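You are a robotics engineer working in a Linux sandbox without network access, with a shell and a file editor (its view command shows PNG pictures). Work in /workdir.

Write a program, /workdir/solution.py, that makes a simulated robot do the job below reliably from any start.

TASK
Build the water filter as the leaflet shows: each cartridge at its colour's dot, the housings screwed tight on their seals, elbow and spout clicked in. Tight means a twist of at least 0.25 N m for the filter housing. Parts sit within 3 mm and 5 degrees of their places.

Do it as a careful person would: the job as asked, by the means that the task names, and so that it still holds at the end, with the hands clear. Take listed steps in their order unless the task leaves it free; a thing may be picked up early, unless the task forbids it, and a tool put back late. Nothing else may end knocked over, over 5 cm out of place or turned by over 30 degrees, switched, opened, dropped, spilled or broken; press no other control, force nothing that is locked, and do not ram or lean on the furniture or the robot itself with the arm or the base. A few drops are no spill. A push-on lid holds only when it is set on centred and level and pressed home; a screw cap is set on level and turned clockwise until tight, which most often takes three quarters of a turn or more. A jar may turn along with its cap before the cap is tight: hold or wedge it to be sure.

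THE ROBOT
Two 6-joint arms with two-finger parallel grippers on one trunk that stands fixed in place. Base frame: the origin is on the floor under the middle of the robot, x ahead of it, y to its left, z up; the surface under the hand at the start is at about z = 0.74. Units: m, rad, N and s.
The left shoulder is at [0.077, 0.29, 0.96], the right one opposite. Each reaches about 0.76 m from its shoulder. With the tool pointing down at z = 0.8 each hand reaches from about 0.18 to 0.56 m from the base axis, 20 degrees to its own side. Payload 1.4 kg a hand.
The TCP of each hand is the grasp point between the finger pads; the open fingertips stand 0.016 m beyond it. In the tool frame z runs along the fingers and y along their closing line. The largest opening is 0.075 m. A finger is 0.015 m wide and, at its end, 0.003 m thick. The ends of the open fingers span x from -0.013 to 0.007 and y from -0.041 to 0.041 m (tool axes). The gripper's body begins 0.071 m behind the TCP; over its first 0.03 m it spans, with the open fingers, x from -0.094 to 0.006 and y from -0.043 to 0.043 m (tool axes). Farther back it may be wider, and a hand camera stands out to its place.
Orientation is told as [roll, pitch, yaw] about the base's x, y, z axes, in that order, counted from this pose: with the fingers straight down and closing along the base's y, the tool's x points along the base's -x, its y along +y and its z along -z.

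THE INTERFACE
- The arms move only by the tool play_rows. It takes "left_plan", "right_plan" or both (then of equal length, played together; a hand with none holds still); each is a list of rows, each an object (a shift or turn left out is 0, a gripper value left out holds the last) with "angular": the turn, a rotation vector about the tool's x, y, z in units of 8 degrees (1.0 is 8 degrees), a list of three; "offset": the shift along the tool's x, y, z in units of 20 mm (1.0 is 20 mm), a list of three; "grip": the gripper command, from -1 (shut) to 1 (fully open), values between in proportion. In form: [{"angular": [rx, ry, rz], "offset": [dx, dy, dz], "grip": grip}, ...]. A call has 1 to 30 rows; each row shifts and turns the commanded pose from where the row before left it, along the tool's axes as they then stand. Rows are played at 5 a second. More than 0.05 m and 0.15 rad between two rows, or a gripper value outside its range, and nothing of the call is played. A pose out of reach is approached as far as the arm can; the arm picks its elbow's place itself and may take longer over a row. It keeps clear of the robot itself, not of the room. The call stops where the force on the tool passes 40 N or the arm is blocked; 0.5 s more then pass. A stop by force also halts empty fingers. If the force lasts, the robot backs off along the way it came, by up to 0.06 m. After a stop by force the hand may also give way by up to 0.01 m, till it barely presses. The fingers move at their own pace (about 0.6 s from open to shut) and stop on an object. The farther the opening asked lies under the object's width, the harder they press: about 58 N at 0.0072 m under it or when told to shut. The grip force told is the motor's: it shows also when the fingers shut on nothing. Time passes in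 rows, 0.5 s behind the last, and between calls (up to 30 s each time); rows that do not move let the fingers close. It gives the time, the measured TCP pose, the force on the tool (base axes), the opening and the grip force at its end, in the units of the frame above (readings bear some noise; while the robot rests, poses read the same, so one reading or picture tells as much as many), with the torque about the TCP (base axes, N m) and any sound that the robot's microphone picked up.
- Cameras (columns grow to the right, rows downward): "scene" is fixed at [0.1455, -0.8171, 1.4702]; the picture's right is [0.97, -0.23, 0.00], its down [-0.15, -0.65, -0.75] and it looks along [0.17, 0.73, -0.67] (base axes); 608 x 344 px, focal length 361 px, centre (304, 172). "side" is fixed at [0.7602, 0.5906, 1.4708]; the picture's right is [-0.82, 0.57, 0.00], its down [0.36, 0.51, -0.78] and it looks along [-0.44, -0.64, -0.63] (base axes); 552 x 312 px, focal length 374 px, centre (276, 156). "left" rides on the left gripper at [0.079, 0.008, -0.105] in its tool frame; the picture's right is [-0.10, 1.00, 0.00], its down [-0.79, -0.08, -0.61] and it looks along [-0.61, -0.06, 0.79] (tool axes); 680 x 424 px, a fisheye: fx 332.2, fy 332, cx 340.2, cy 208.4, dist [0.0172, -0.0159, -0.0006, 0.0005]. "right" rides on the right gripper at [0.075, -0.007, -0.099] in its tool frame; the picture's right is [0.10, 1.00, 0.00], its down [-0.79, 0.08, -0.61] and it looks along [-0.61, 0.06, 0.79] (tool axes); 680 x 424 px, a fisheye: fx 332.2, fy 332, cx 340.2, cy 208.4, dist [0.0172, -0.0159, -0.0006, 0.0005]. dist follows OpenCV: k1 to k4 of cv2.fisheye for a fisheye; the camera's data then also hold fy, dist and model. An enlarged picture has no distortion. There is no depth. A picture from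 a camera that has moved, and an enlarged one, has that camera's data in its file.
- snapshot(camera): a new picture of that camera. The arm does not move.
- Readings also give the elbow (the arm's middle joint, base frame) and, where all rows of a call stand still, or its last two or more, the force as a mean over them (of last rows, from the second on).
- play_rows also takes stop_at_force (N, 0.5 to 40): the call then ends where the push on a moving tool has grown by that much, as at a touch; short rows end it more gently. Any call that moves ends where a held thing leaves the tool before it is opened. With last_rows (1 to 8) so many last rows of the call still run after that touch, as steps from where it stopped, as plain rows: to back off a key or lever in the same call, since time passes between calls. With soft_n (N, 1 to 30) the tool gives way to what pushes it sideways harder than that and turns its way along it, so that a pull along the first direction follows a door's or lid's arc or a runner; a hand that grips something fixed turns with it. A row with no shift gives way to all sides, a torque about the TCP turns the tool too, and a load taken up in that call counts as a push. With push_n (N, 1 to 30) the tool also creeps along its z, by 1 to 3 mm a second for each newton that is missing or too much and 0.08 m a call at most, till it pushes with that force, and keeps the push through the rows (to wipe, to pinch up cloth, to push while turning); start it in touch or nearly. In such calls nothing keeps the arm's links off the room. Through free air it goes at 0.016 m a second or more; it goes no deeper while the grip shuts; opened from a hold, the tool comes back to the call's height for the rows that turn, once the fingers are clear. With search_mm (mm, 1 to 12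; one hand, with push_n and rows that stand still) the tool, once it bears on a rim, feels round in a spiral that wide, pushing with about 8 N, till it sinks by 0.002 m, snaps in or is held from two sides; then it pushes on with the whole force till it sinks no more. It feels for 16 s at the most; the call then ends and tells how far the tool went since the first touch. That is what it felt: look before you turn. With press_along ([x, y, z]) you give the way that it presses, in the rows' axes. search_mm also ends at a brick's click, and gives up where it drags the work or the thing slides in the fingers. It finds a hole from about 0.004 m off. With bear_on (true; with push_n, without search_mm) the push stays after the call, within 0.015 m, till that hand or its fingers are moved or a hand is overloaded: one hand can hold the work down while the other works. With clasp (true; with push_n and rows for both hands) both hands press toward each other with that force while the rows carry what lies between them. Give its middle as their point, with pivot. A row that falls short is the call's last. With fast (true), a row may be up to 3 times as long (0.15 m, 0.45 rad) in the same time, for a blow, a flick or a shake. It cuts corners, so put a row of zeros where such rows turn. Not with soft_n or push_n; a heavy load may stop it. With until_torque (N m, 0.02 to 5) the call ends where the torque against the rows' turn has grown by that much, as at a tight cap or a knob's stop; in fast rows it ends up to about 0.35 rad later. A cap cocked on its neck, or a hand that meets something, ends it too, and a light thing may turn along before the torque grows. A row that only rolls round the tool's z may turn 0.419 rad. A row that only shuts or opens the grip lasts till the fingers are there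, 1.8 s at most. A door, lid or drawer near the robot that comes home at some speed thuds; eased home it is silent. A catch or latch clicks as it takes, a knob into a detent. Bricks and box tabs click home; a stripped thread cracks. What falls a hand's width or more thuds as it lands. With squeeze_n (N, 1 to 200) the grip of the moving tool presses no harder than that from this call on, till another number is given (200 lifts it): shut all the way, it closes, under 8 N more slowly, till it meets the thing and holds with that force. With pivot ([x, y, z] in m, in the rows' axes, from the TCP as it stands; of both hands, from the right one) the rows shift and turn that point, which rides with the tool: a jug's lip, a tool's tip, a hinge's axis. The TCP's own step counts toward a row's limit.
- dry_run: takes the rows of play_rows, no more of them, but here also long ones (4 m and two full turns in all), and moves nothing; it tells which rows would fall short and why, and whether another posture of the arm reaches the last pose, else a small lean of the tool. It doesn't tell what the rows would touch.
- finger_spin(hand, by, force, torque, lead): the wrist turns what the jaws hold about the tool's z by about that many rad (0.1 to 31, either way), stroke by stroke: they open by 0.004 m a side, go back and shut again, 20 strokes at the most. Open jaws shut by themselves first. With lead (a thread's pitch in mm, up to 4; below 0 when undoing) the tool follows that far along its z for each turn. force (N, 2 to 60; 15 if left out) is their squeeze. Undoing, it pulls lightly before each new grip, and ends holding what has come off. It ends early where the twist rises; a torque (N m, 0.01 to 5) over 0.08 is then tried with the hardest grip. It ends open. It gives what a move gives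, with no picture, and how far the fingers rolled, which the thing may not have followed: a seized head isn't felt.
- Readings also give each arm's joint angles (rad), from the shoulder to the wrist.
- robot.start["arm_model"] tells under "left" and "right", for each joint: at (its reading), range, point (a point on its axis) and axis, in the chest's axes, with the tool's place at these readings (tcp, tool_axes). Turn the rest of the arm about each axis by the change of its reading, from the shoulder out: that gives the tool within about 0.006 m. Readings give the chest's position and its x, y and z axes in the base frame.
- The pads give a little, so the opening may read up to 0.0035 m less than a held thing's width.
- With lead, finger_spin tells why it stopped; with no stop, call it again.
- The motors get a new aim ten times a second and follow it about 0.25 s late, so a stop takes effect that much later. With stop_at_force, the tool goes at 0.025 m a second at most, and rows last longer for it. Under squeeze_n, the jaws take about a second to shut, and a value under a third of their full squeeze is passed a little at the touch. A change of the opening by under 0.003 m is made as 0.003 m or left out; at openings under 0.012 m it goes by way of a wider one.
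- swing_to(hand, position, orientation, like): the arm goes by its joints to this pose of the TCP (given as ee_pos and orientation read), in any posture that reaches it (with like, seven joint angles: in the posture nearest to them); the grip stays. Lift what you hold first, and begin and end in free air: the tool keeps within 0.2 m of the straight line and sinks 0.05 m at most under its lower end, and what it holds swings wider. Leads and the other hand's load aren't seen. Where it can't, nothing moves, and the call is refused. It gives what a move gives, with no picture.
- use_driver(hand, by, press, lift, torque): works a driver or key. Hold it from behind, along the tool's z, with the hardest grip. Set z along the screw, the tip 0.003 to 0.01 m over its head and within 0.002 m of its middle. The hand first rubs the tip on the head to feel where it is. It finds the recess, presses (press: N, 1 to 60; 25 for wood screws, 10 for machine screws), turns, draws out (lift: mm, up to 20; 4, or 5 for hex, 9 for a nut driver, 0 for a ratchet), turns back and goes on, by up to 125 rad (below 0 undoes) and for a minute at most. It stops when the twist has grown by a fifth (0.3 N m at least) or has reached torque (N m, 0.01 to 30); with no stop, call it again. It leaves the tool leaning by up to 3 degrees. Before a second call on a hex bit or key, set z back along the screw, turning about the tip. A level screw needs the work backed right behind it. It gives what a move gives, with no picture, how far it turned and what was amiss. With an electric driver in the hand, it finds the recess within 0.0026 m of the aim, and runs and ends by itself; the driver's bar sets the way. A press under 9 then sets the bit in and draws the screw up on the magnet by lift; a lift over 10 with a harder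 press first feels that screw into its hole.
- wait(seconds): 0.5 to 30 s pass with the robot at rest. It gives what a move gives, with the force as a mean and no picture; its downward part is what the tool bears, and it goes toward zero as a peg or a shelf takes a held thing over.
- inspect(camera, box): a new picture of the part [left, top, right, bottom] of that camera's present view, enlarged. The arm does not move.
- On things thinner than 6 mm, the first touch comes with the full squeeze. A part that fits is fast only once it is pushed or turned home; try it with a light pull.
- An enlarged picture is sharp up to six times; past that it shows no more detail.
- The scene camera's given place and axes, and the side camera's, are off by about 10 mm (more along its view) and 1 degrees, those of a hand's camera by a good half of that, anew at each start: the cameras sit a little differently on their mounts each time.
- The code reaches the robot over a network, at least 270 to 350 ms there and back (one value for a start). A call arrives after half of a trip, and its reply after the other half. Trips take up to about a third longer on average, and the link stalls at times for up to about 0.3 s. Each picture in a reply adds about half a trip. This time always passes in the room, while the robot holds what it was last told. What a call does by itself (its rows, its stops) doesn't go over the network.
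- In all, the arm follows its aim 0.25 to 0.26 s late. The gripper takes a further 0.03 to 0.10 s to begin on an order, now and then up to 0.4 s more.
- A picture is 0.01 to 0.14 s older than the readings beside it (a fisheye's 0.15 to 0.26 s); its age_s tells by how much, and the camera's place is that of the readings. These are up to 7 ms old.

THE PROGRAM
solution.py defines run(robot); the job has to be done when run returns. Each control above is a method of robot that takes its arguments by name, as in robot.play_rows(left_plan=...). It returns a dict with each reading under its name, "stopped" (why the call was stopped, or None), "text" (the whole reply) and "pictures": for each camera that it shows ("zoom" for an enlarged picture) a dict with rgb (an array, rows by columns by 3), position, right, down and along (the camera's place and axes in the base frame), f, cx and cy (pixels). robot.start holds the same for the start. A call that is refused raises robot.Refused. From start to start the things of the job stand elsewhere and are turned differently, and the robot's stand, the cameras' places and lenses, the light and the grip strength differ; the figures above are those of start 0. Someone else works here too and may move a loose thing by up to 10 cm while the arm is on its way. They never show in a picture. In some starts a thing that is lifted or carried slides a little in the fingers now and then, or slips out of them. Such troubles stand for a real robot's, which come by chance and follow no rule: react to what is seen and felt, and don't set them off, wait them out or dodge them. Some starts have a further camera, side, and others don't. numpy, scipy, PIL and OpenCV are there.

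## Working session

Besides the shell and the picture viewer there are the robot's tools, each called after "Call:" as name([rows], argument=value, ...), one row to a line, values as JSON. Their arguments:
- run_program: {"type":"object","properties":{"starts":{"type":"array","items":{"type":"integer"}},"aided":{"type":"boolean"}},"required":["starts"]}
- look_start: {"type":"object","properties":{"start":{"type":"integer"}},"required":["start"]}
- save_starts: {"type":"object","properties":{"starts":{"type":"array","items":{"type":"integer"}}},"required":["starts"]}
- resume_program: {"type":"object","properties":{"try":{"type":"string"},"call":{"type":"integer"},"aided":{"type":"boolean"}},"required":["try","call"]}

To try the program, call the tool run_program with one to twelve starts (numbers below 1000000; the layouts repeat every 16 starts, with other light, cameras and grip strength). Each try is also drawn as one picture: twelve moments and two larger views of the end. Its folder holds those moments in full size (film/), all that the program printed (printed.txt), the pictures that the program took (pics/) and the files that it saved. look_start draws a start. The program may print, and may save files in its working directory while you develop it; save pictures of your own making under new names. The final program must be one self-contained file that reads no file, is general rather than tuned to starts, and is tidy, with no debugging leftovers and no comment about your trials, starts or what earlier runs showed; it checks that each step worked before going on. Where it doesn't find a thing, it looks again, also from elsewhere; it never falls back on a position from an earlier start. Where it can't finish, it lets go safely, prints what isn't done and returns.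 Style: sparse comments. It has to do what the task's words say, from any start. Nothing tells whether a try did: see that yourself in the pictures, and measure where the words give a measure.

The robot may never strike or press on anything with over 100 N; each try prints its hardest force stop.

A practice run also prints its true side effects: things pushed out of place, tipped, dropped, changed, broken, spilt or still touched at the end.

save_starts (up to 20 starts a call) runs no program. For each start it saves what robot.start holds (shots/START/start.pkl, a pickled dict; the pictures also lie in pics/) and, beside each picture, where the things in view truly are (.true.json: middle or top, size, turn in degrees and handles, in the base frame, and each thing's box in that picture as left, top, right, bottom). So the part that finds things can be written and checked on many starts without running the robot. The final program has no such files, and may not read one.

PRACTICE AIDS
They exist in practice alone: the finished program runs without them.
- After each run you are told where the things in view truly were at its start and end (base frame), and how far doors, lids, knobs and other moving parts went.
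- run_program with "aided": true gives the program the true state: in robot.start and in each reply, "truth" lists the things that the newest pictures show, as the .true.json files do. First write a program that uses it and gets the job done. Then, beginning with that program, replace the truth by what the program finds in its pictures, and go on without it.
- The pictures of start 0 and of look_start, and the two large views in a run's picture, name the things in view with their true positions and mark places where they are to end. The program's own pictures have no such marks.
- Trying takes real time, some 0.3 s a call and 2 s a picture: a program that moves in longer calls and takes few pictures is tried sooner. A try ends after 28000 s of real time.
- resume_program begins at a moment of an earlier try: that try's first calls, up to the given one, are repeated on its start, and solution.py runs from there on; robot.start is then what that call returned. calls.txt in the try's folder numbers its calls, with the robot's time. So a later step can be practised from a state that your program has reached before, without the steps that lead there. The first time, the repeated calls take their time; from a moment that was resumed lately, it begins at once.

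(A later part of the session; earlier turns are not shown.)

View /workdir/tmp/m.png

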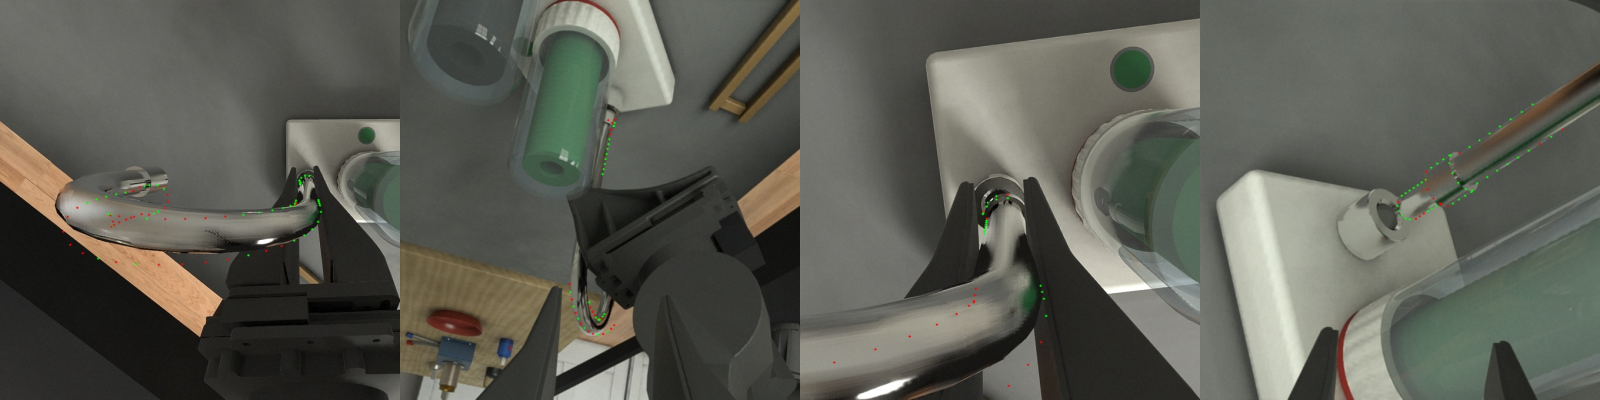

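```bash
cd /workdir && wc -l src/*.py && cat mk.sh final.py
```

```text
   189 src/a_core.py
    79 src/b_cam.py
   270 src/c_edge.py
    98 src/d_shapes.py
    58 src/dev0.py
    85 src/dev1.py
   272 src/e_arm.py
   302 src/e_parts.py
   150 src/f_rig.py
    88 src/g_cal.py
   213 src/g_map.py
   173 src/h_job.py
   272 src/i_see.py
   183 src/j_plan.py
   205 src/k_hands.py
   318 src/l_job.py
    11 src/m_run.py
  2966 total
#!/bin/sh
# mk.sh [-c checkpoint.pkl] extra files
cd /workdir
if [ "$1" = "-c" ]; then python -c "import base64,sys;print('STATE=',base64.b64encode(open(sys.argv[1],'rb').read()))" $2 > tmp/state.py; shift; shift; S=tmp/state.py; fi
cat src/[a-z]_*.py $S "$@" > solution.py && python -m py_compile solution.py
"""Builds solution.py without the development lines."""
import glob, re, py_compile
head = open('/workdir/src/HEAD.txt').read()
text = ''.join(open(f).read() for f in sorted(glob.glob('/workdir/src/[a-z]_*.py')))
lines = [l for l in text.split('\n') if not re.match(r'\s+(note\(|drawfit\(|save\(self\))', l)]
open('/workdir/solution.py', 'w').write(head + '\n'.join(lines))
py_compile.compile('/workdir/solution.py', doraise=True)
```

```bash
cd /workdir && cat src/l_job.py src/m_run.py
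```

```text
# ---------------------------------------------------------------- the job

THREAD_TURN, TWIST, SCREWED_DOWN = 4 * np.pi, 0.6, 0.034
TIP_CORNERS = np.stack(grid([0.006, -0.005], [-0.002, 0.002], [0.0154]), 1)


def leaning_tools():
    """Orientations of a hand that points about downward."""
    azimuth, lean, roll = (np.radians(a) for a in grid(range(0, 360, 30), range(5, 56, 10), range(0, 360, 15)))
    return pose(rot(lean[:, None] * turned(EX, EZ, azimuth))) @ spin(roll) @ pose(DOWN)


class Job(Hands):
    """Builds the filter. Seats are poses in the base's frame."""

    def build(self):
        self.persist(self.survey)
        places = SEATS[[1, 0, 2]]
        self.fit_alike(self.seals, shift(places + EZ * PLATE[2]), self.fit_seal)
        for place, dot in zip(places, np.take(self.dots, [1, 0, 2])):
            cartridge = next(each for each in self.cartridges if each.shade == dot)
            cartridge.seat = shift(place + EZ * BOSS_TOP)
            self.persist(self.fit_cartridge, cartridge)
        self.fit_alike(self.housings, shift(places + EZ * SCREWED_DOWN), self.fit_housing)
        for part in (self.elbow, self.spout):
            self.persist(self.plug_in, part)

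    def fit_alike(self, parts, seats, step):
        for left in range(sum(not part.done for part in parts), 0, -1):
            part = self.choose([each for each in parts if not each.done], seats[-left:])
            part.seat = seats[-left]
            self.persist(step, part)

    def persist(self, step, *parts):
        """Does a step, going on from where things stand each time that it goes wrong."""
        trouble = None
        for self.failures in range(7):
            try:
                if trouble:
                    self.recover(trouble)
                step(*parts)
                break
            except (Trouble, ValueError) as error:
                trouble = error
                note('TROUBLE', step.__name__, repr(error), '' if isinstance(error, Trouble) else traceback.format_exc())
        else:
            raise trouble
        self.failures = 0
        for part in parts:
            part.done = True
            note('DONE', part.name, true_of(self, part.name.split()[0]))
        save(self)

    def recover(self, trouble):
        self.get_clear()
        for arm in self.arms:
            if arm.held and self.failures % 3 == 0:
                part = arm.held
                self.put_down(arm)
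                trouble = Lost(part)
        if isinstance(trouble, Lost) and not self.holder(trouble.thing):
            self.call('wait', seconds=3)
            self.look_over(trouble.thing)
        elif self.unseen and self.base.T is not None:
            self.search(self.scan(WORK_AREA, 10))

    def get_clear(self):
        """Ends any push, and takes the hands out of narrow places."""
        for arm in self.arms:
            with suppress(Trouble):
                self.ease(arm)
                if arm.held:
                    part = arm.held
                    off = (inv(self.base.T @ raised(part.seat, part.hover)) @ arm.T @ inv(arm.grasp))[:3, 3]
                    if norm(off[:2]) < 0.03 and off[2] < part.rise:
                        self.line(arm, raised(arm.T, part.rise - off[2]), 0.008)
                elif Space(arm, self.solids()[len(self.unseen):]).clearance(arm.q, -0.5)[0] < 0.01:
                    self.let_go(arm, min(arm.width + 0.015, OPEN))

    def stand_back(self):
        self.get_clear()
        for arm in self.arms:
            with suppress(Trouble, ValueError):
                if arm.held:
                    self.put_down(arm)
            with suppress(Trouble, ValueError):
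                self.go(arm, self.parked(arm))

    def fit_seal(self, seal):
        arm = self.nearest_arm(seal) if seal.mounted else self.loop_seal(seal)
        for _ in range(7):
            ring = apply(self.measure(arm, seal), ball_ring(seal.HIGH, seal.HELD[0], 0, 72)[:, :3])
            out, height = lengths(ring[:, :2]), ring[:, 2]
            far, top = out.argmax(), height.argmax()
            if out[far] > 0.045:
                raise Lost(seal)
            if out[far] > 0.0295 and height[top] > 0.014:
                low, start = max(height[far] - 0.006, 0.0005), out[far] + 0.009
                stroke = [(start, low + 0.005), (start, low), (out[far], low), (seal.OUTER, low)]
                arm = self.poke(seal, ring[far], stroke, arm)
            elif height[top] > seal.HIGH + 0.002:
                r, z = min(out[top], 0.0265), height[top]
                stroke = [(r, max(z, 0.016) + 0.005), (r, z), (r, z - 0.003), (0.0265, min(z - 0.006, 0.016)), (0.0265, 0.01)]
                arm = self.poke(seal, ring[top], np.maximum(stroke, [0, 0.0075]), arm)
            else:
                return
        raise Trouble('a seal does not lie flat')

    def nearest_arm(self, part):
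        return min(self.arms, key=lambda arm: gap(arm.T, part.T)[0])

    def loop_seal(self, seal):
        """Loops the ring's far side over the boss, draws it up to the wall and drops it."""
        arm, over = self.bring(seal)
        self.line_up(arm, over @ seal.lean, 0.014)

        def tool(out, height):
            """The held side this far from the boss's axis, and this high."""
            return self.base.T @ over @ shift([out, 0, height - over[2, 3]] - seal.HELD) @ seal.lean @ arm.grasp

        self.line(arm, tool(0.022, 0.067))
        self.settle(arm, tool(0.022, 0.0635), -EZ, 0.0008)
        for step in ((0.022, 0.0515), (0.0262, 0.0505)):
            self.line(arm, tool(*step), 0.003, free=False)
            note('lasso', (apply(inv(self.base.T @ over) @ arm.T @ inv(arm.grasp), seal.HELD) + EZ * over[2, 3]) * 1e3)
        arm.held, seal.mounted, seal.T = None, True, self.base.T @ seal.seat
        self.grip(arm, arm.width + 0.006)
        self.line(arm, raised(arm.T, 0.035), 0.008)
        return arm

    def poke(self, seal, toward, stroke, first):
        """Draws a fingertip along a stroke (radii and heights) on one side of a seal's boss; gives the hand used."""
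        spot = lambda out, height: apply(self.base.T @ seal.seat, out * unit(toward * [1, 1, 0]) + height * EZ)
        turns = leaning_tools()
        corners = TIP_CORNERS[apply(turns, TIP_CORNERS)[..., 2].argmin(1)]
        above = [stroke[0][0], 0.05]
        tools = np.array([shift(spot(*each)) @ turns @ shift(-corners) for each in (stroke[1], stroke[-1], above)])
        options = []
        for arm in self.arms:
            q = arm.chain.ik(tools)
            margin = arm.chain.margin(q).min(0)
            room, rub = (np.min([self.space(arm, skip, alone=True, width=0.0).clearance(each) for each in q[:2]], 0)
                         for skip in ([seal, self.base], [seal]))
            cost = 0.6 * np.exp(-np.maximum(margin, 0) / 0.12) - 300 * np.minimum(rub, 0.001) + 0.5 * joint_length(q[2] - arm.q)
            cost = np.where((margin > 0.06) & (room > 0.005), cost + 0.2 * (arm is not first), np.inf)
            options.append((cost.min(), arm, cost.argmin()))
        cost, arm, k = min(options, key=lambda option: option[0])
        note('poke', arm.name, round(cost, 2), np.round(np.array(stroke) * 1e3).tolist(), turns[k][:3, 2])
        if not np.isfinite(cost):
            raise Trouble('no way was found to press the seal down')
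        goal = lambda out, height: shift(spot(out, height)) @ turns[k] @ shift(-corners[k])
        self.preset(arm, 0.0, 10)
        self.go(arm, arm.chain.ik(goal(*above)))
        self.line(arm, goal(above[0], 0.036))
        self.adopt(self.sight_base([self.look(arm, spot(*stroke[-1]), 0.07)], spot(*stroke[-1])))
        self.settle(arm, goal(*stroke[0]), -EZ, 0.0008, corners[k])
        self.follow(arm, arm.chain.ik(np.array([goal(*each) for each in stroke[1:]])), False)
        note('poked', (apply(arm.T, corners[k]) - spot(*stroke[-1])) * 1e3)
        self.line(arm, goal(max(above[0], stroke[-1][0]), above[1]))
        return arm

    def fit_cartridge(self, cartridge):
        arm = self.nearest_arm(cartridge) if cartridge.mounted else self.set_on(cartridge, [0.022], 0.018, 3)
        if self.measure(arm, cartridge)[2, 3] > 0.004:
            raise Trouble(f'the {cartridge.name} is not down on its peg')

    def fit_housing(self, housing):
        if not housing.mounted:
            self.set_on(housing, [housing.rise, 0.016], 0.011, 5)
            housing.wound = 0.0
        arm = self.nearest_arm(housing) if housing.fast else self.screw(housing)
        if self.measure(arm, housing)[2, 3] > 0.0015:
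            housing.fast = False
            raise Trouble('a housing is not screwed down')
        housing.T = self.base.T @ housing.seat

    def set_on(self, part, looks, height, force):
        """Stands a part on its seat; looks: the heights at which it is lined up on the way down."""
        arm, seat = self.bring(part)
        self.line_up(arm, seat, *looks)
        self.lower(arm, seat, height, force, 0.0035)
        part.mounted, part.T = True, self.base.T @ seat
        self.let_go(arm, opening(part, arm.span))
        return arm

    def screw(self, housing):
        """Turns a housing clockwise, stroke by stroke, till it is tight."""
        arm, hold, turns, easiest = self.best_stroke(housing)
        note('stroke', arm.name, hold[:3, 2], np.degrees(turns[[0, -1]]), np.degrees(easiest))
        self.preset(arm, OPEN)
        self.go(self.other(arm), self.parked(self.other(arm)))
        seat = housing.T
        self.go(arm, arm.chain.ik(backed(shift(seat[:3, 3]) @ spin(turns[0]) @ hold)))
        self.take_aim(arm, housing)
        axis, housing.T = shift(np.r_[apply(housing.T, 0.05 * EZ)[:2], seat[2, 3]]), seat
        self.line(arm, axis @ spin(turns[0]) @ hold)
        turn, stiff, drags = turns[0], False, [0.1, 0.1]
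        for _ in range(40):
            self.grip(arm, 0, 45)
            if abs(arm.width - 2 * housing.RADIUS) > 0.004:
                raise Lost(housing)
            before = arm.T
            housing.fast = stiff and self.tighten(arm, axis, np.median(drags))
            stiff = not stiff and self.stroke(arm, axis, turn - turns[-1], THREAD_TURN - housing.wound, drags)
            self.ease(arm)
            turned_by = wrap(angle_about(EZ, arm.T[:3, 1], before[:3, 1]) - 1.5) + 1.5
            housing.wound += turned_by
            note('turned', round(np.degrees(housing.wound)), stiff, np.round(drags[-3:], 2), arm.moment)
            self.grip(arm, OPEN)
            reached, turn = turn - turned_by, easiest if stiff else turns[0]
            back = np.linspace(reached, turn, int(abs(turn - reached) / 0.12) + 2)
            self.follow(arm, arm.chain.ik(axis @ spin(back) @ hold))
            if housing.fast or housing.wound > 2 * THREAD_TURN:
                break
        with suppress(Short):
            self.line(arm, backed(axis @ spin(turn) @ hold))
        if not housing.fast:
            raise Trouble('a housing does not get tight')
        return arm

    def stroke(self, arm, axis, most, slack, drags):
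        """Turns the hand clockwise about an axis, slowly once the slack is used up; tells whether it got stiff.

        drags: the torques met so far, which this adds to.
        """
        grasp, done = inv(axis) @ arm.T, 0.0
        while done < most - 0.05:
            steps = np.arange(1, 8) * (0.1 if done < slack - 0.9 else 0.04)
            steps = done + steps * min(1, (most - done) / steps[-1])
            try:
                self.bear(arm, axis @ spin(-steps) @ grasp, inv(grasp)[:3, 3], 4, until_torque=0.4)
            except Stopped:
                return True
            done, torque = steps[-1], self.twisting(arm, axis)[0]
            if torque > np.median(drags) + 0.35:
                return True
            drags.append(torque)
        return False

    def twisting(self, arm, axis):
        """The clockwise torque that the joints give beyond their friction, and their rates in that turn."""
        rate = (arm.chain.ik(axis @ spin(-0.01) @ inv(axis) @ arm.T) - arm.q) / 0.01
        return rate @ (STIFFNESS * (arm.aim - arm.reading) - arm.torque) - np.abs(rate) @ FRICTION, rate

    def tighten(self, arm, axis, drag):
        """Twists with a set torque beyond the drag of free turning; tells whether the housing stood up to it."""
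        for _ in range(4):
            rate = self.twisting(arm, axis)[1]
            lead = rate * (TWIST + drag) / (rate ** 2 @ STIFFNESS)
            self.follow(arm, arm.q + lead * np.array([[0.5], [1], [1], [1]]), False)
            note('tighten', self.twisting(arm, axis)[0], drag, arm.moment + np.cross(arm.T[:3, 3] - axis[:3, 3], arm.force))
            if self.twisting(arm, axis)[0] > 0.7 * TWIST + drag:
                return True
        return False

    def plug_in(self, part):
        arm = self.nearest_arm(part) if part.fast else self.push_home(part)
        off = self.measure(arm, part)
        part.T = self.base.T @ part.seat @ off
        if not part.fast:
            raise Trouble(f'the {part.name} did not snap in')
        if abs(angle_about(EZ, EX, off[:3, 0])) > np.radians(5):
            print(f'The {part.name} has snapped in, but it does not point straight outward.')

    def push_home(self, part):
        self.heard = ''
        if part.mounted and gap(part.T, self.base.T @ part.seat)[1] < 0.3:
            arm = self.take_again(part)
        else:
            part.mounted = False
            arm, seat = self.bring(part)
            self.grip(arm, 0)
            self.line_up(arm, seat, 0.026)
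            self.lower(arm, seat, 0.022, 2.5, 0.006)
        save(self)
        with suppress(Trouble):
            self.snap(arm)
        part.mounted, part.fast, part.T = True, 'snap' in self.heard, self.base.T @ part.seat
        self.let_go(arm, opening(part, arm.span))
        return arm

    def take_again(self, part):
        """Takes a firmer hold of a part that stands in its port."""
        arm, grasp, width = self.best_push(part)
        self.preset(arm, opening(part, width))
        self.go(arm, arm.chain.ik(backed(part.T @ grasp)))
        self.take_aim(arm, part)
        self.seize(arm, part, grasp, width)
        self.grip(arm, 0)
        return arm

    def snap(self, arm):
        """Wobbles a held stem down its hole under a growing push, till it is heard to snap in.

        It can't be turned after that, so its heading is looked at on the way. A weak arm pushes a little aslant.
        """
        part = arm.held
        slant, azimuth = grid([0, 0.1, 0.2, 0.3], np.radians(range(0, 360, 30)))
        ways = slant[:, None] * turned(EX, EZ, azimuth) - EZ
        strength = arm.strength(arm.q, (self.base.T @ part.seat)[:3, 3], ways[:, None])
        most = min(strength.max(), 32)
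        note('strength', strength[0], most)
        for k, force in enumerate([*np.arange(10, most, 2), most, most, most]):
            if 'snap' in self.heard:
                return
            if k % 2 == 0:
                views = [self.look_at_held(arm)]
                self.gauge(arm, views + self.second_look(arm, views), apply(self.base.T @ part.seat, part.middle))
            seat, stem = self.base.T @ part.seat, apply(inv(arm.grasp), 0.01 * EZ)
            way = ways[np.argmin(np.where(strength >= force, slant - 0.001 * strength, np.inf))]
            there = 2 * k + np.linspace(0, 2 * np.pi, 9)
            leans = (0.025, 0.035, 0.02)[k % 3] * turned(EX, EZ, np.r_[there, there[-2::-1]])
            wobble = pose(rot(np.vstack([0 * EZ, 0 * EZ, leans, 0 * EZ])))
            place = shift(apply(arm.T, stem) - seat[:3, 3] - 0.011 * EZ) @ seat
            self.bear(arm, place @ wobble @ arm.grasp, stem, force, way)
            note('snap', round(force, 1), way, twist(inv(seat) @ arm.T @ inv(arm.grasp)) * 1e3, arm.force)


def run(robot):
    job = Job(robot)
    try:
        job.build()
    except Exception as trouble:
        print(f'Stopped: {trouble}.')
    job.stand_back()
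    left = [thing.name for thing in job.things if isinstance(thing, Part) and not thing.done]
    print(f'Not fitted: {", ".join(left)}.' if left else 'All parts are fitted.')
```

```bash
cd /workdir && cat src/k_hands.py src/j_plan.py
```

```text
# ---------------------------------------------------------------- taking, passing and setting down

def single(grasp, width):
    return Holds(np.r_[grasp.ravel(), width, 0])


class Hands(Planner):
    """Moves the parts."""

    def bring(self, part):
        """Takes a part and passes it on till it is held so that it can go to its seat.

        Gives the hand, and the pose on the base at which the part is to be let go.
        """
        ends, at = self.ends(part, part.seat), self.base.T @ raised(part.seat, part.hover)
        if not self.holder(part):
            self.pick(part, *self.best_pick(part, ends))
        for _ in range(4):
            arm = self.holder(part)
            hold = single(arm.grasp, arm.span)
            cost, poses = self.stances(arm, part, at, hold.moved(part.lean), part.rise, slack=0.003)
            if np.isfinite(cost[0]):
                return arm, inv(self.base.T) @ poses[0]
            self.hand_over(arm, part, *self.best_meeting(arm, part, hold, ends))
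        raise Trouble(f'no good hold of the {part.name} was reached')

    def pick(self, part, arm, grasp, width):
        self.preset(arm, opening(part, width))
        self.go(arm, arm.chain.ik(backed(part.T @ grasp)))
        view = self.look(arm, apply(part.T, part.middle), part.reach + 0.02)
        share, T = locate(part, [view], part.T, 0.003)
        note('pick', part.name, arm.name, round(share, 2), (apply(T, part.middle) - apply(part.T, part.middle)) * 1e3)
        if share < part.sure - 0.15:
            raise Lost(part)
        part.T = T
        self.seize(arm, part, grasp, width)
        self.line(arm, raised(arm.T, 0.03))
        self.check_hold(arm)

    def seize(self, arm, part, grasp, width):
        tool = part.T @ grasp
        way = tool[:3, 2]
        self.line(arm, backed(tool, 0.028))
        self.settle(arm, backed(tool, 0.028), way, 0.0015, tries=2)
        self.line(arm, tool, 0.007)
        self.settle(arm, tool, way, tries=3)
        off = twist(inv(tool) @ arm.T)
        self.grip(arm, 0, part.squeeze)
        note('seize', off * 1e3, arm.width, width)
        if not -0.0045 < arm.width - width < 0.002 + 0.002 * part.mounted:
            self.let_go(arm, opening(part, width))
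            raise Lost(part)
        arm.held, arm.span, arm.grasp = part, width, grasp @ nudge(off * [1, 0, 1, 0, 1, 0])

    def check_hold(self, arm):
        """Sees how the part sits in the hand; where its own camera can't tell, the other one helps."""
        views = [self.look_at_held(arm)]
        if self.gauge(arm, views) < 0.5:
            self.confirm(arm, views + self.second_look(arm, views))

    def confirm(self, arm, views, at=None):
        if self.gauge(arm, views, at) < SEEN_HELD:
            raise Trouble(f'the {arm.held.name} is not seen in the fingers')

    def second_look(self, arm, views):
        """The other hand's picture of the held part."""
        part = arm.held
        return self.look_from(self.other(arm), part.spots(arm.T @ inv(arm.grasp)), [], views, part.reach + 0.035)

    def look_at_held(self, arm):
        """A picture by this hand of the part that it, or else the other hand, holds."""
        holder = arm if arm.held else self.other(arm)
        return self.look(arm, apply(holder.T @ inv(holder.grasp), holder.held.middle), holder.held.reach + 0.02)

    def ease(self, arm):
        """Ends a push."""
        if np.any(arm.torque):
            arm.sense = np.zeros(6)
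            self.follow(arm, arm.q, False)

    def let_go(self, arm, width):
        self.ease(arm)
        tool, arm.held = arm.T, None
        self.grip(arm, width)
        for distance in (BACK, BACK / 2):
            if arm.chain.margin(arm.chain.ik(backed(tool, distance))) > 0.02:
                with suppress(Short):
                    self.line(arm, backed(tool, distance), 0.01)
                return

    def put_down(self, arm):
        part, (T, height) = arm.held, self.best_rest(arm)
        self.go(arm, arm.chain.ik(raised(T, height + 0.04) @ arm.grasp))
        self.line(arm, raised(T, height) @ arm.grasp, 0.005, free=False)
        part.T = T
        self.let_go(arm, opening(part, arm.span))

    def hand_over(self, giver, part, tool, turn, grasp, width):
        taker = self.other(giver)
        note('hand over', part.name, giver.name)
        self.park(taker)
        self.grip(taker, opening(part, width))
        self.go(giver, giver.chain.ik(tool))
        self.check_hold(giver)
        self.go(taker, taker.chain.ik(backed(part.T @ turn @ grasp)), make_way=False)
        self.confirm(giver, [self.look_at_held(giver), self.look_at_held(taker)])
        self.seize(taker, part, turn @ grasp, width)
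        taker.grasp = inv(turn) @ taker.grasp
        self.let_go(giver, opening(part, giver.span))
        self.check_hold(taker)

    def take_aim(self, arm, part):
        """Corrects the pose of a mounted part by what this hand's camera shows."""
        view = self.look(arm, apply(part.T, part.middle), part.reach + 0.02)
        middle = shift(apply(part.T, part.middle))
        before, after = inv(view.T) @ middle, inv(middle) @ part.T
        outline = behind(part.outline, part.T, self.near(part.T[:3, 3], part))
        fit = Fit([(view, outline, lambda x: before @ nudge(x) @ after)], [0.0015] * 3 + [0.012] * 3)
        fit.search(10).search(5).refine((3, 2, 2))
        note('aim', round(fit.share, 2), fit.count, fit.x * 1e3)
        drawfit(fit, 'aim')
        if fit.share > 0.4:
            part.T = middle @ nudge(fit.x) @ after

    def both_look(self, arm, places, size):
        """Enlarged pictures of the held part and these places; the other hand takes those that this one can't."""
        points = np.vstack([place + ball_ring(0, arm.held.foot, 0, 6)[:, :3] for place in places])
        sees = self.in_sight(arm, (arm.T @ arm.mount)[None], points, [])[0] > 0.4
        views = [self.look(arm, points.mean(0), size) if sees else self.look_at_held(arm)]
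        for _ in range(2 - sees):
            views += self.look_from(self.other(arm), points, [], views[1 - sees:], size)
        return views

    def line_up(self, arm, seat, *heights):
        """Brings the held part down over its seat (on the base), and looks at both at each of these heights."""
        part, goal = arm.held, lambda height: raised(self.base.T @ seat @ arm.grasp, height)
        self.go(arm, arm.chain.ik(goal(part.rise)))
        for height in heights:
            for _ in range(3):
                self.line(arm, goal(height))
                places = (self.base.T @ seat)[:3, 3] + np.outer([0.012, height + 0.005], EZ)
                self.confirm(arm, self.both_look(arm, places, 0.065 + 0.35 * height), places.mean(0))
                self.make_room(arm, np.array([goal(each) for each in np.linspace(0, height, 4)]))
                distance, angle = gap(part.T, raised(self.base.T @ seat, height))
                if distance < 0.006 and angle < 0.06:
                    break
            if height != heights[-1]:
                self.line(arm, goal(height))

    def lower(self, arm, seat, height, force, left):
        """Lines the held part's lower end up at this height over its seat, and lets it sink till little is left."""
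        tool, end = self.base.T @ seat @ arm.grasp, inv(arm.grasp)[:3, 3]
        self.settle(arm, raised(tool, height), -EZ, 0.0009, end)
        height = self.sink(arm, tool, end, force)
        note('left', round(height * 1e3, 1))
        if height > left:
            raise Trouble(f'the {arm.held.name} did not go down on its seat')

    def measure(self, arm, part):
        """How a mounted part truly stands to its seat, as pictures from two sides or more show it."""
        size, other = part.reach + 0.035, self.other(arm)
        foot = apply(self.base.T @ part.seat, ball_ring(0.008, part.foot + 0.008, 0, 6)[:, :3])
        points = np.vstack([foot, part.spots(self.base.T @ part.seat)])
        sees = self.in_sight(arm, (arm.T @ arm.mount)[None], points, [part])[0] > 0.6
        views = [self.look(arm, points.mean(0), size)] if sees else []
        for count in (2, 3):
            for each in (other, arm, other):
                if len(views) < count:
                    views += self.look_from(each, points, [part], views[-1:], size)
            self.adopt(self.sight_base(views, points.mean(0)))
            seat = self.base.T @ part.seat
            share, T = self.on_base(part, views, seat)
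            if share > 0.48:
                break
        else:
            for turn in [] if part.round else (-3, -2, -1, 1, 2, 3):
                share, T = max((share, T), self.on_base(part, views, seat @ spin(turn)), key=lambda found: found[0])
        if share < 0.35 and not part.fast:
            raise Lost(part)
        return inv(seat) @ T if share >= 0.35 else np.eye(4)

    def bear(self, arm, tools, point, force, way=-EZ, **options):
        """Goes through these poses of the tool, pushing a point of it down as hard as given."""
        q = arm.chain.ik(tools)
        torque = np.array([force * way @ arm.chain.jacobian(each, at)[:3] for each, at in zip(q, apply(tools, point))])
        torque[0] = (torque[0] + arm.torque) / 2
        return self.follow(arm, q, False, torque, **options)

    def sink(self, arm, tool, point, most=4.0, step=0.005):
        """Lowers a point of the tool to where this pose has it, pushing where it is held up; gives the height left."""
        force, goal = 0.0, apply(tool, point)
        height = lambda: apply(arm.T, point)[2] - goal[2]
        for _ in range(60):
            before = height()
            self.bear(arm, blend(arm.T, raised(tool, max(before - step, min(before, 0) - 0.002)), [0.5, 1]), point, force)
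            note('sink', force, (apply(arm.T, point) - goal) * 1e3, arm.force)
            if before - height() > 0.001 and height() > -0.006:
                force = 0.0 if height() > 0.004 else force
            elif force >= most:
                break
            else:
                force = min(force + 2.5, most)
        return height()


# ---------------------------------------------------------------- choosing holds

NOTCH = np.radians(10)
TURNS = spin(NOTCH * np.arange(36))
NO_LOAD = np.zeros((0, 4))


def opening(part, width):
    return np.minimum(width + part.play, OPEN)


class Planner(Watch):
    """Chooses how to take a part so that it can be put in its place, if need be by way of the other hand.

    failures: how often the present step has gone wrong; that makes for other and narrower ways.
    """
    failures = 0

    def stances(self, arm, part, at, holds, rise, slack=0.0, push=0.0):
        """For each hold of a part at this pose: its least cost, and the part's pose (turned, if round) for it."""
        poses, slack = at @ TURNS if part.round else at[None], max(slack, 0.0007 * (self.failures - 1))
        tools = (poses[:, None] @ holds.poses).reshape(-1, 4, 4)
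        width, cost = (np.tile(each, len(poses)) for each in (holds.width, holds.cost))
        cost = cost + 0.15 * self.failures * self.rng.random(len(cost))
        steps = [tools, backed(tools), raised(tools, rise), backed(tools, BACK / 2), raised(tools, rise / 2)]
        q = np.array([arm.chain.ik(T) for T in steps])
        margin = arm.chain.margin(q).min(0)
        cost = np.where(margin > 0.09 - 20 * slack, cost + 0.6 * np.exp(-np.maximum(margin, 0) / 0.12), np.inf)
        other = self.other(arm)
        parked, solids = other.balls(self.parked(other), load=NO_LOAD), self.solids([part])
        for each in np.unique(width):
            for k, (own, span) in enumerate([(1, 1), (1, 1), (0, 0), (1, 1), (0, 0)]):
                some = np.flatnonzero((width == each) & np.isfinite(cost))
                space = Space(arm, solids + [solid.moved(at) for solid in part.solids] * own, parked,
                              opening(part, each) if span else each, NO_LOAD)
                room = space.clearance(q[k, some])
                cost[some] += np.where(room > part.room - slack, 0.1 * np.exp(-np.maximum(room, 0) / 0.003), np.inf)
        some = np.isfinite(cost)
        cost[some] += push / arm.strength(q[0, some], at[:3, 3])
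        cost = cost.reshape(len(poses), -1)
        return cost.min(0), poses[cost.argmin(0)]

    def picks(self, part):
        """For each hand, the stances for taking a part; round a flat one the fingertips may touch the table."""
        spare = max(0, TABLE + 0.004 - apply(part.T, part.middle)[2])
        found = {arm: self.stances(arm, part, raised(part.T, spare), part.holds, 0.03) for arm in self.arms}
        return {arm: (cost, raised(poses, -spare)) for arm, (cost, poses) in found.items()}

    def ends(self, part, seat):
        """For each hand, the cost of each hold in putting a part in this seat."""
        at, holds = self.base.T @ raised(seat, part.hover), part.holds.moved(part.lean)
        return {arm: self.stances(arm, part, at, holds, part.rise, push=part.push)[0] for arm in self.arms}

    def choose(self, parts, seats):
        """Which of these like parts is to go to the first of the seats."""
        picks, ends = [self.picks(part) for part in parts], [self.ends(parts[0], seat) for seat in seats]
        least = lambda pick, end: min(min((pick[arm][0] + end[arm]).min(), pick[arm][0].min() + 3) for arm in self.arms)
        cost = np.minimum([[least(pick, end) for end in ends] for pick in picks], [99] + [6] * len(seats[1:]))
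        note('choose', cost.round(1).tolist())
        orders = permutations(range(len(parts)), len(seats))
        return parts[min(orders, key=lambda order: cost[order, range(len(seats))].sum())[0]]

    def meetings(self, giver, part, gives, takes, rounds=3):
        """Hand-overs found by trying: rows of (cost, giver's hold, giver's tool pose, taker's hold, its turn)."""
        taker, rng, found = self.other(giver), self.rng, []
        solids = self.solids([part])
        tools = pose(Rotation.random(9000, random_state=rng).as_matrix(),
                     rng.uniform([0.28, -0.14, 0.9], [0.52, 0.14, 1.12], (9000, 3)))
        q = giver.chain.ik(tools)
        keep = giver.chain.margin(q) > 0.15
        tools, q = tools[keep], q[keep]
        keep = Space(giver, solids, None, OPEN, NO_LOAD).clearance(q) > 0.015
        tools, q = tools[keep], q[keep]
        chance = lambda holds: unit(np.exp(-(holds.cost - holds.cost.min()) / 0.6) ** 0.5) ** 2
        if not np.isfinite(gives.cost.min() + takes.cost.min()):
            return found
        for _ in range(rounds):
            n = 15000
            i, j, k = rng.choice(len(gives.cost), n, p=chance(gives)), rng.choice(len(takes.cost), n, p=chance(takes)), rng.integers(len(q), size=n)
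            turns = TURNS[rng.integers(len(TURNS), size=n) * part.round]
            places = tools[k] @ inv(gives.poses[i])
            taken = places @ turns @ takes.poses[j]
            steps = np.array([q[k], giver.chain.ik(backed(tools[k])), *(taker.chain.ik(backed(taken, d)) for d in (0, BACK, BACK / 3))])
            margin = np.minimum(giver.chain.margin(steps[:2]).min(0), taker.chain.margin(steps[2:]).min(0))
            cost = gives.cost[i] + takes.cost[j] + 0.6 * np.exp(-np.maximum(margin, 0) / 0.12)
            live = np.flatnonzero(margin > 0.08)[:1500]
            shut = np.array([gives.width[i], takes.width[j]])[..., None]
            widths = shut, opening(part, shut)
            for a, b, giver_open, taker_open in ((0, 2, 0, 0), (0, 2, 0, 1), (0, 2, 1, 0), (1, 2, 1, 0), (0, 3, 0, 1), (0, 4, 0, 1)):
                one = giver.balls(steps[a, live], widths[giver_open][0, live], NO_LOAD)
                two = taker.balls(steps[b, live], widths[taker_open][1, live], NO_LOAD)
                load = apply(places[live], part.balls[:, :3]), part.balls[:, 3]
                opened = [ball_gaps(*load, *hand) + 0.002 for hand in [one] * giver_open + [two] * taker_open]
                apart = np.maximum(arm_gaps(*one, *two), 0)
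                room = np.min([apart, solid_gaps(*load, TRUNK + solids) - 0.02,
                               solid_gaps(two[0][:, 4:], two[1][4:], TRUNK + solids) - 0.01, *opened], 0)
                cost[live] += 0.2 * np.exp(-np.maximum(room, 0) / 0.004) + 0.35 * np.exp(-apart / part.berth)
                live = live[room > 0.003]
            found += [(cost[m], i[m], tools[k[m]], j[m], turns[m]) for m in live]
        return sorted(found, key=lambda meeting: meeting[0])

    def by_way_of(self, giver, part, takes):
        """For each hold of the giver: the cost of handing over to one of these holds, and of what follows."""
        cost = np.full(len(part.holds.cost), np.inf)
        for total, i, *_ in self.meetings(giver, part, part.holds, part.holds.costing(takes), 6):
            cost[i] = min(cost[i], total + 1.0)
        return cost

    def best_pick(self, part, ends):
        """The hand, grasp and width with which to take a part; ends: the cost of each hold at its seat."""
        picks = self.picks(part)
        options = [(cost, arm, k) for arm in self.arms for k, cost in enumerate(picks[arm][0] + ends[arm])]
        for passes in (1, 2):
            if min(option[0] for option in options) < 0.8 + 1.2 * passes:
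                break
            for arm in self.arms:
                if np.isfinite(picks[arm][0].min()):
                    onward = ends[self.other(arm)] if passes == 1 else self.by_way_of(self.other(arm), part, ends[arm])
                    found = self.meetings(arm, part, part.holds.costing(picks[arm][0]), part.holds.costing(onward))
                    options += [(cost + 1.0, arm, k) for cost, k, *_ in found[:1]]
        cost, arm, k = min(options, key=lambda option: option[0])
        if not np.isfinite(cost):
            raise Trouble(f'no way was found to take the {part.name}')
        part.T = picks[arm][1][k]
        return arm, part.holds.poses[k], part.holds.width[k]

    def best_meeting(self, giver, part, hold, ends):
        """For the next hand-over: the giver's tool pose, and the taker's turn round the part, grasp and width."""
        taker = self.other(giver)
        found = self.meetings(giver, part, hold, part.holds.costing(ends[taker]), 5)
        found = found or self.meetings(giver, part, hold, part.holds.costing(self.by_way_of(taker, part, ends[giver])), 5)
        if not found:
            raise Trouble(f'no way was found to pass the {part.name} to the other hand')
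        _, _, tool, k, turn = found[0]
        return tool, turn, part.holds.poses[k], part.holds.width[k]

    def best_rest(self, arm):
        """A pose of the held part on a free piece of the table, and the height over it at which it can be let go."""
        part, rng, n = arm.held, self.rng, 6000
        spots = rng.uniform([0.25, -0.5, 0], [0.55, 0.5, 0], (n, 3))
        rests = np.array([rest for rest, _ in part.rests])[rng.integers(len(part.rests), size=n)]
        poses = shift(spots) @ spin(rng.uniform(0, 2 * np.pi, n)) @ rests @ spin(rng.uniform(0, 2 * np.pi, n) * part.round)
        places, solids = apply(poses, part.balls[:, :3]), TRUNK + self.solids()
        room = np.min([solid.distance(places).min(1) for solid in solids], 0)
        poses = poses[np.argsort(-np.minimum(room, 0.08))[:(room > 0.04).sum()]]
        space = self.space(arm, alone=True, width=opening(part, arm.span), load=NO_LOAD)
        for height in (0.001, 0.01, 0.03, 0.06):
            tools = raised(poses, height) @ arm.grasp
            free = np.min([space.clearance_at(T) for T in (tools, backed(tools), raised(tools, 0.04))], 0) > 0.001
            if free.any():
                return poses[free.argmax()], height
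        raise Trouble(f'no place was found to set the {part.name} down')

    def best_push(self, part):
        """The hand, grasp and width with which a part that stands in its port can be pushed hardest."""
        costs = [self.stances(arm, part, part.T, part.holds, 0.0, 0.001, 80)[0] for arm in self.arms]
        side, k = np.unravel_index(np.argmin(costs), np.shape(costs))
        if not np.isfinite(costs[side][k]):
            raise Trouble(f'no way was found to push the {part.name}')
        return self.arms[side], part.holds.poses[k], part.holds.width[k]

    def best_stroke(self, part):
        """The hand, hold and turns (falling) of a long stroke that screws an upright part in, and its easiest turn."""
        options, tools = [], (shift(part.T[:3, 3]) @ TURNS)[:, None] @ part.holds.poses
        for arm in self.arms:
            space, q = self.space(arm, alone=True, width=OPEN), arm.chain.ik(tools)
            drag = np.nan_to_num(np.abs(np.roll(q, 1, 0) - q) @ FRICTION / NOTCH, nan=9)
            free = arm.chain.margin(q) > 0.08
            free[free] = space.clearance(q[free]) > 0.004
            free &= np.roll(free, 1, 0) & (drag < 1.0)
            runs = np.cumprod([np.roll(free, k, 0) for k in range(18)], 0)
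            worth = (runs * [1 - 0.6 * np.roll(drag, k, 0) for k in range(18)]).sum(0) * (1 - 0.5 * part.holds.cost)
            worth[free] *= space.clearance(arm.chain.ik(backed(tools[free])), 0.06) > 0.004
            first, k = np.unravel_index(worth.argmax(), worth.shape)
            notches = first - np.arange(runs[:, first, k].sum() + 1)
            if worth[first, k] > 0:
                easiest = notches[drag[notches[:max(len(notches) - 2, 1)], k].argmin()]
                options.append((worth[first, k], arm, part.holds.poses[k], NOTCH * notches, NOTCH * easiest))
        if not options:
            raise Trouble(f'no way was found to turn the {part.name}')
        return max(options, key=lambda option: option[0])[1:]
```

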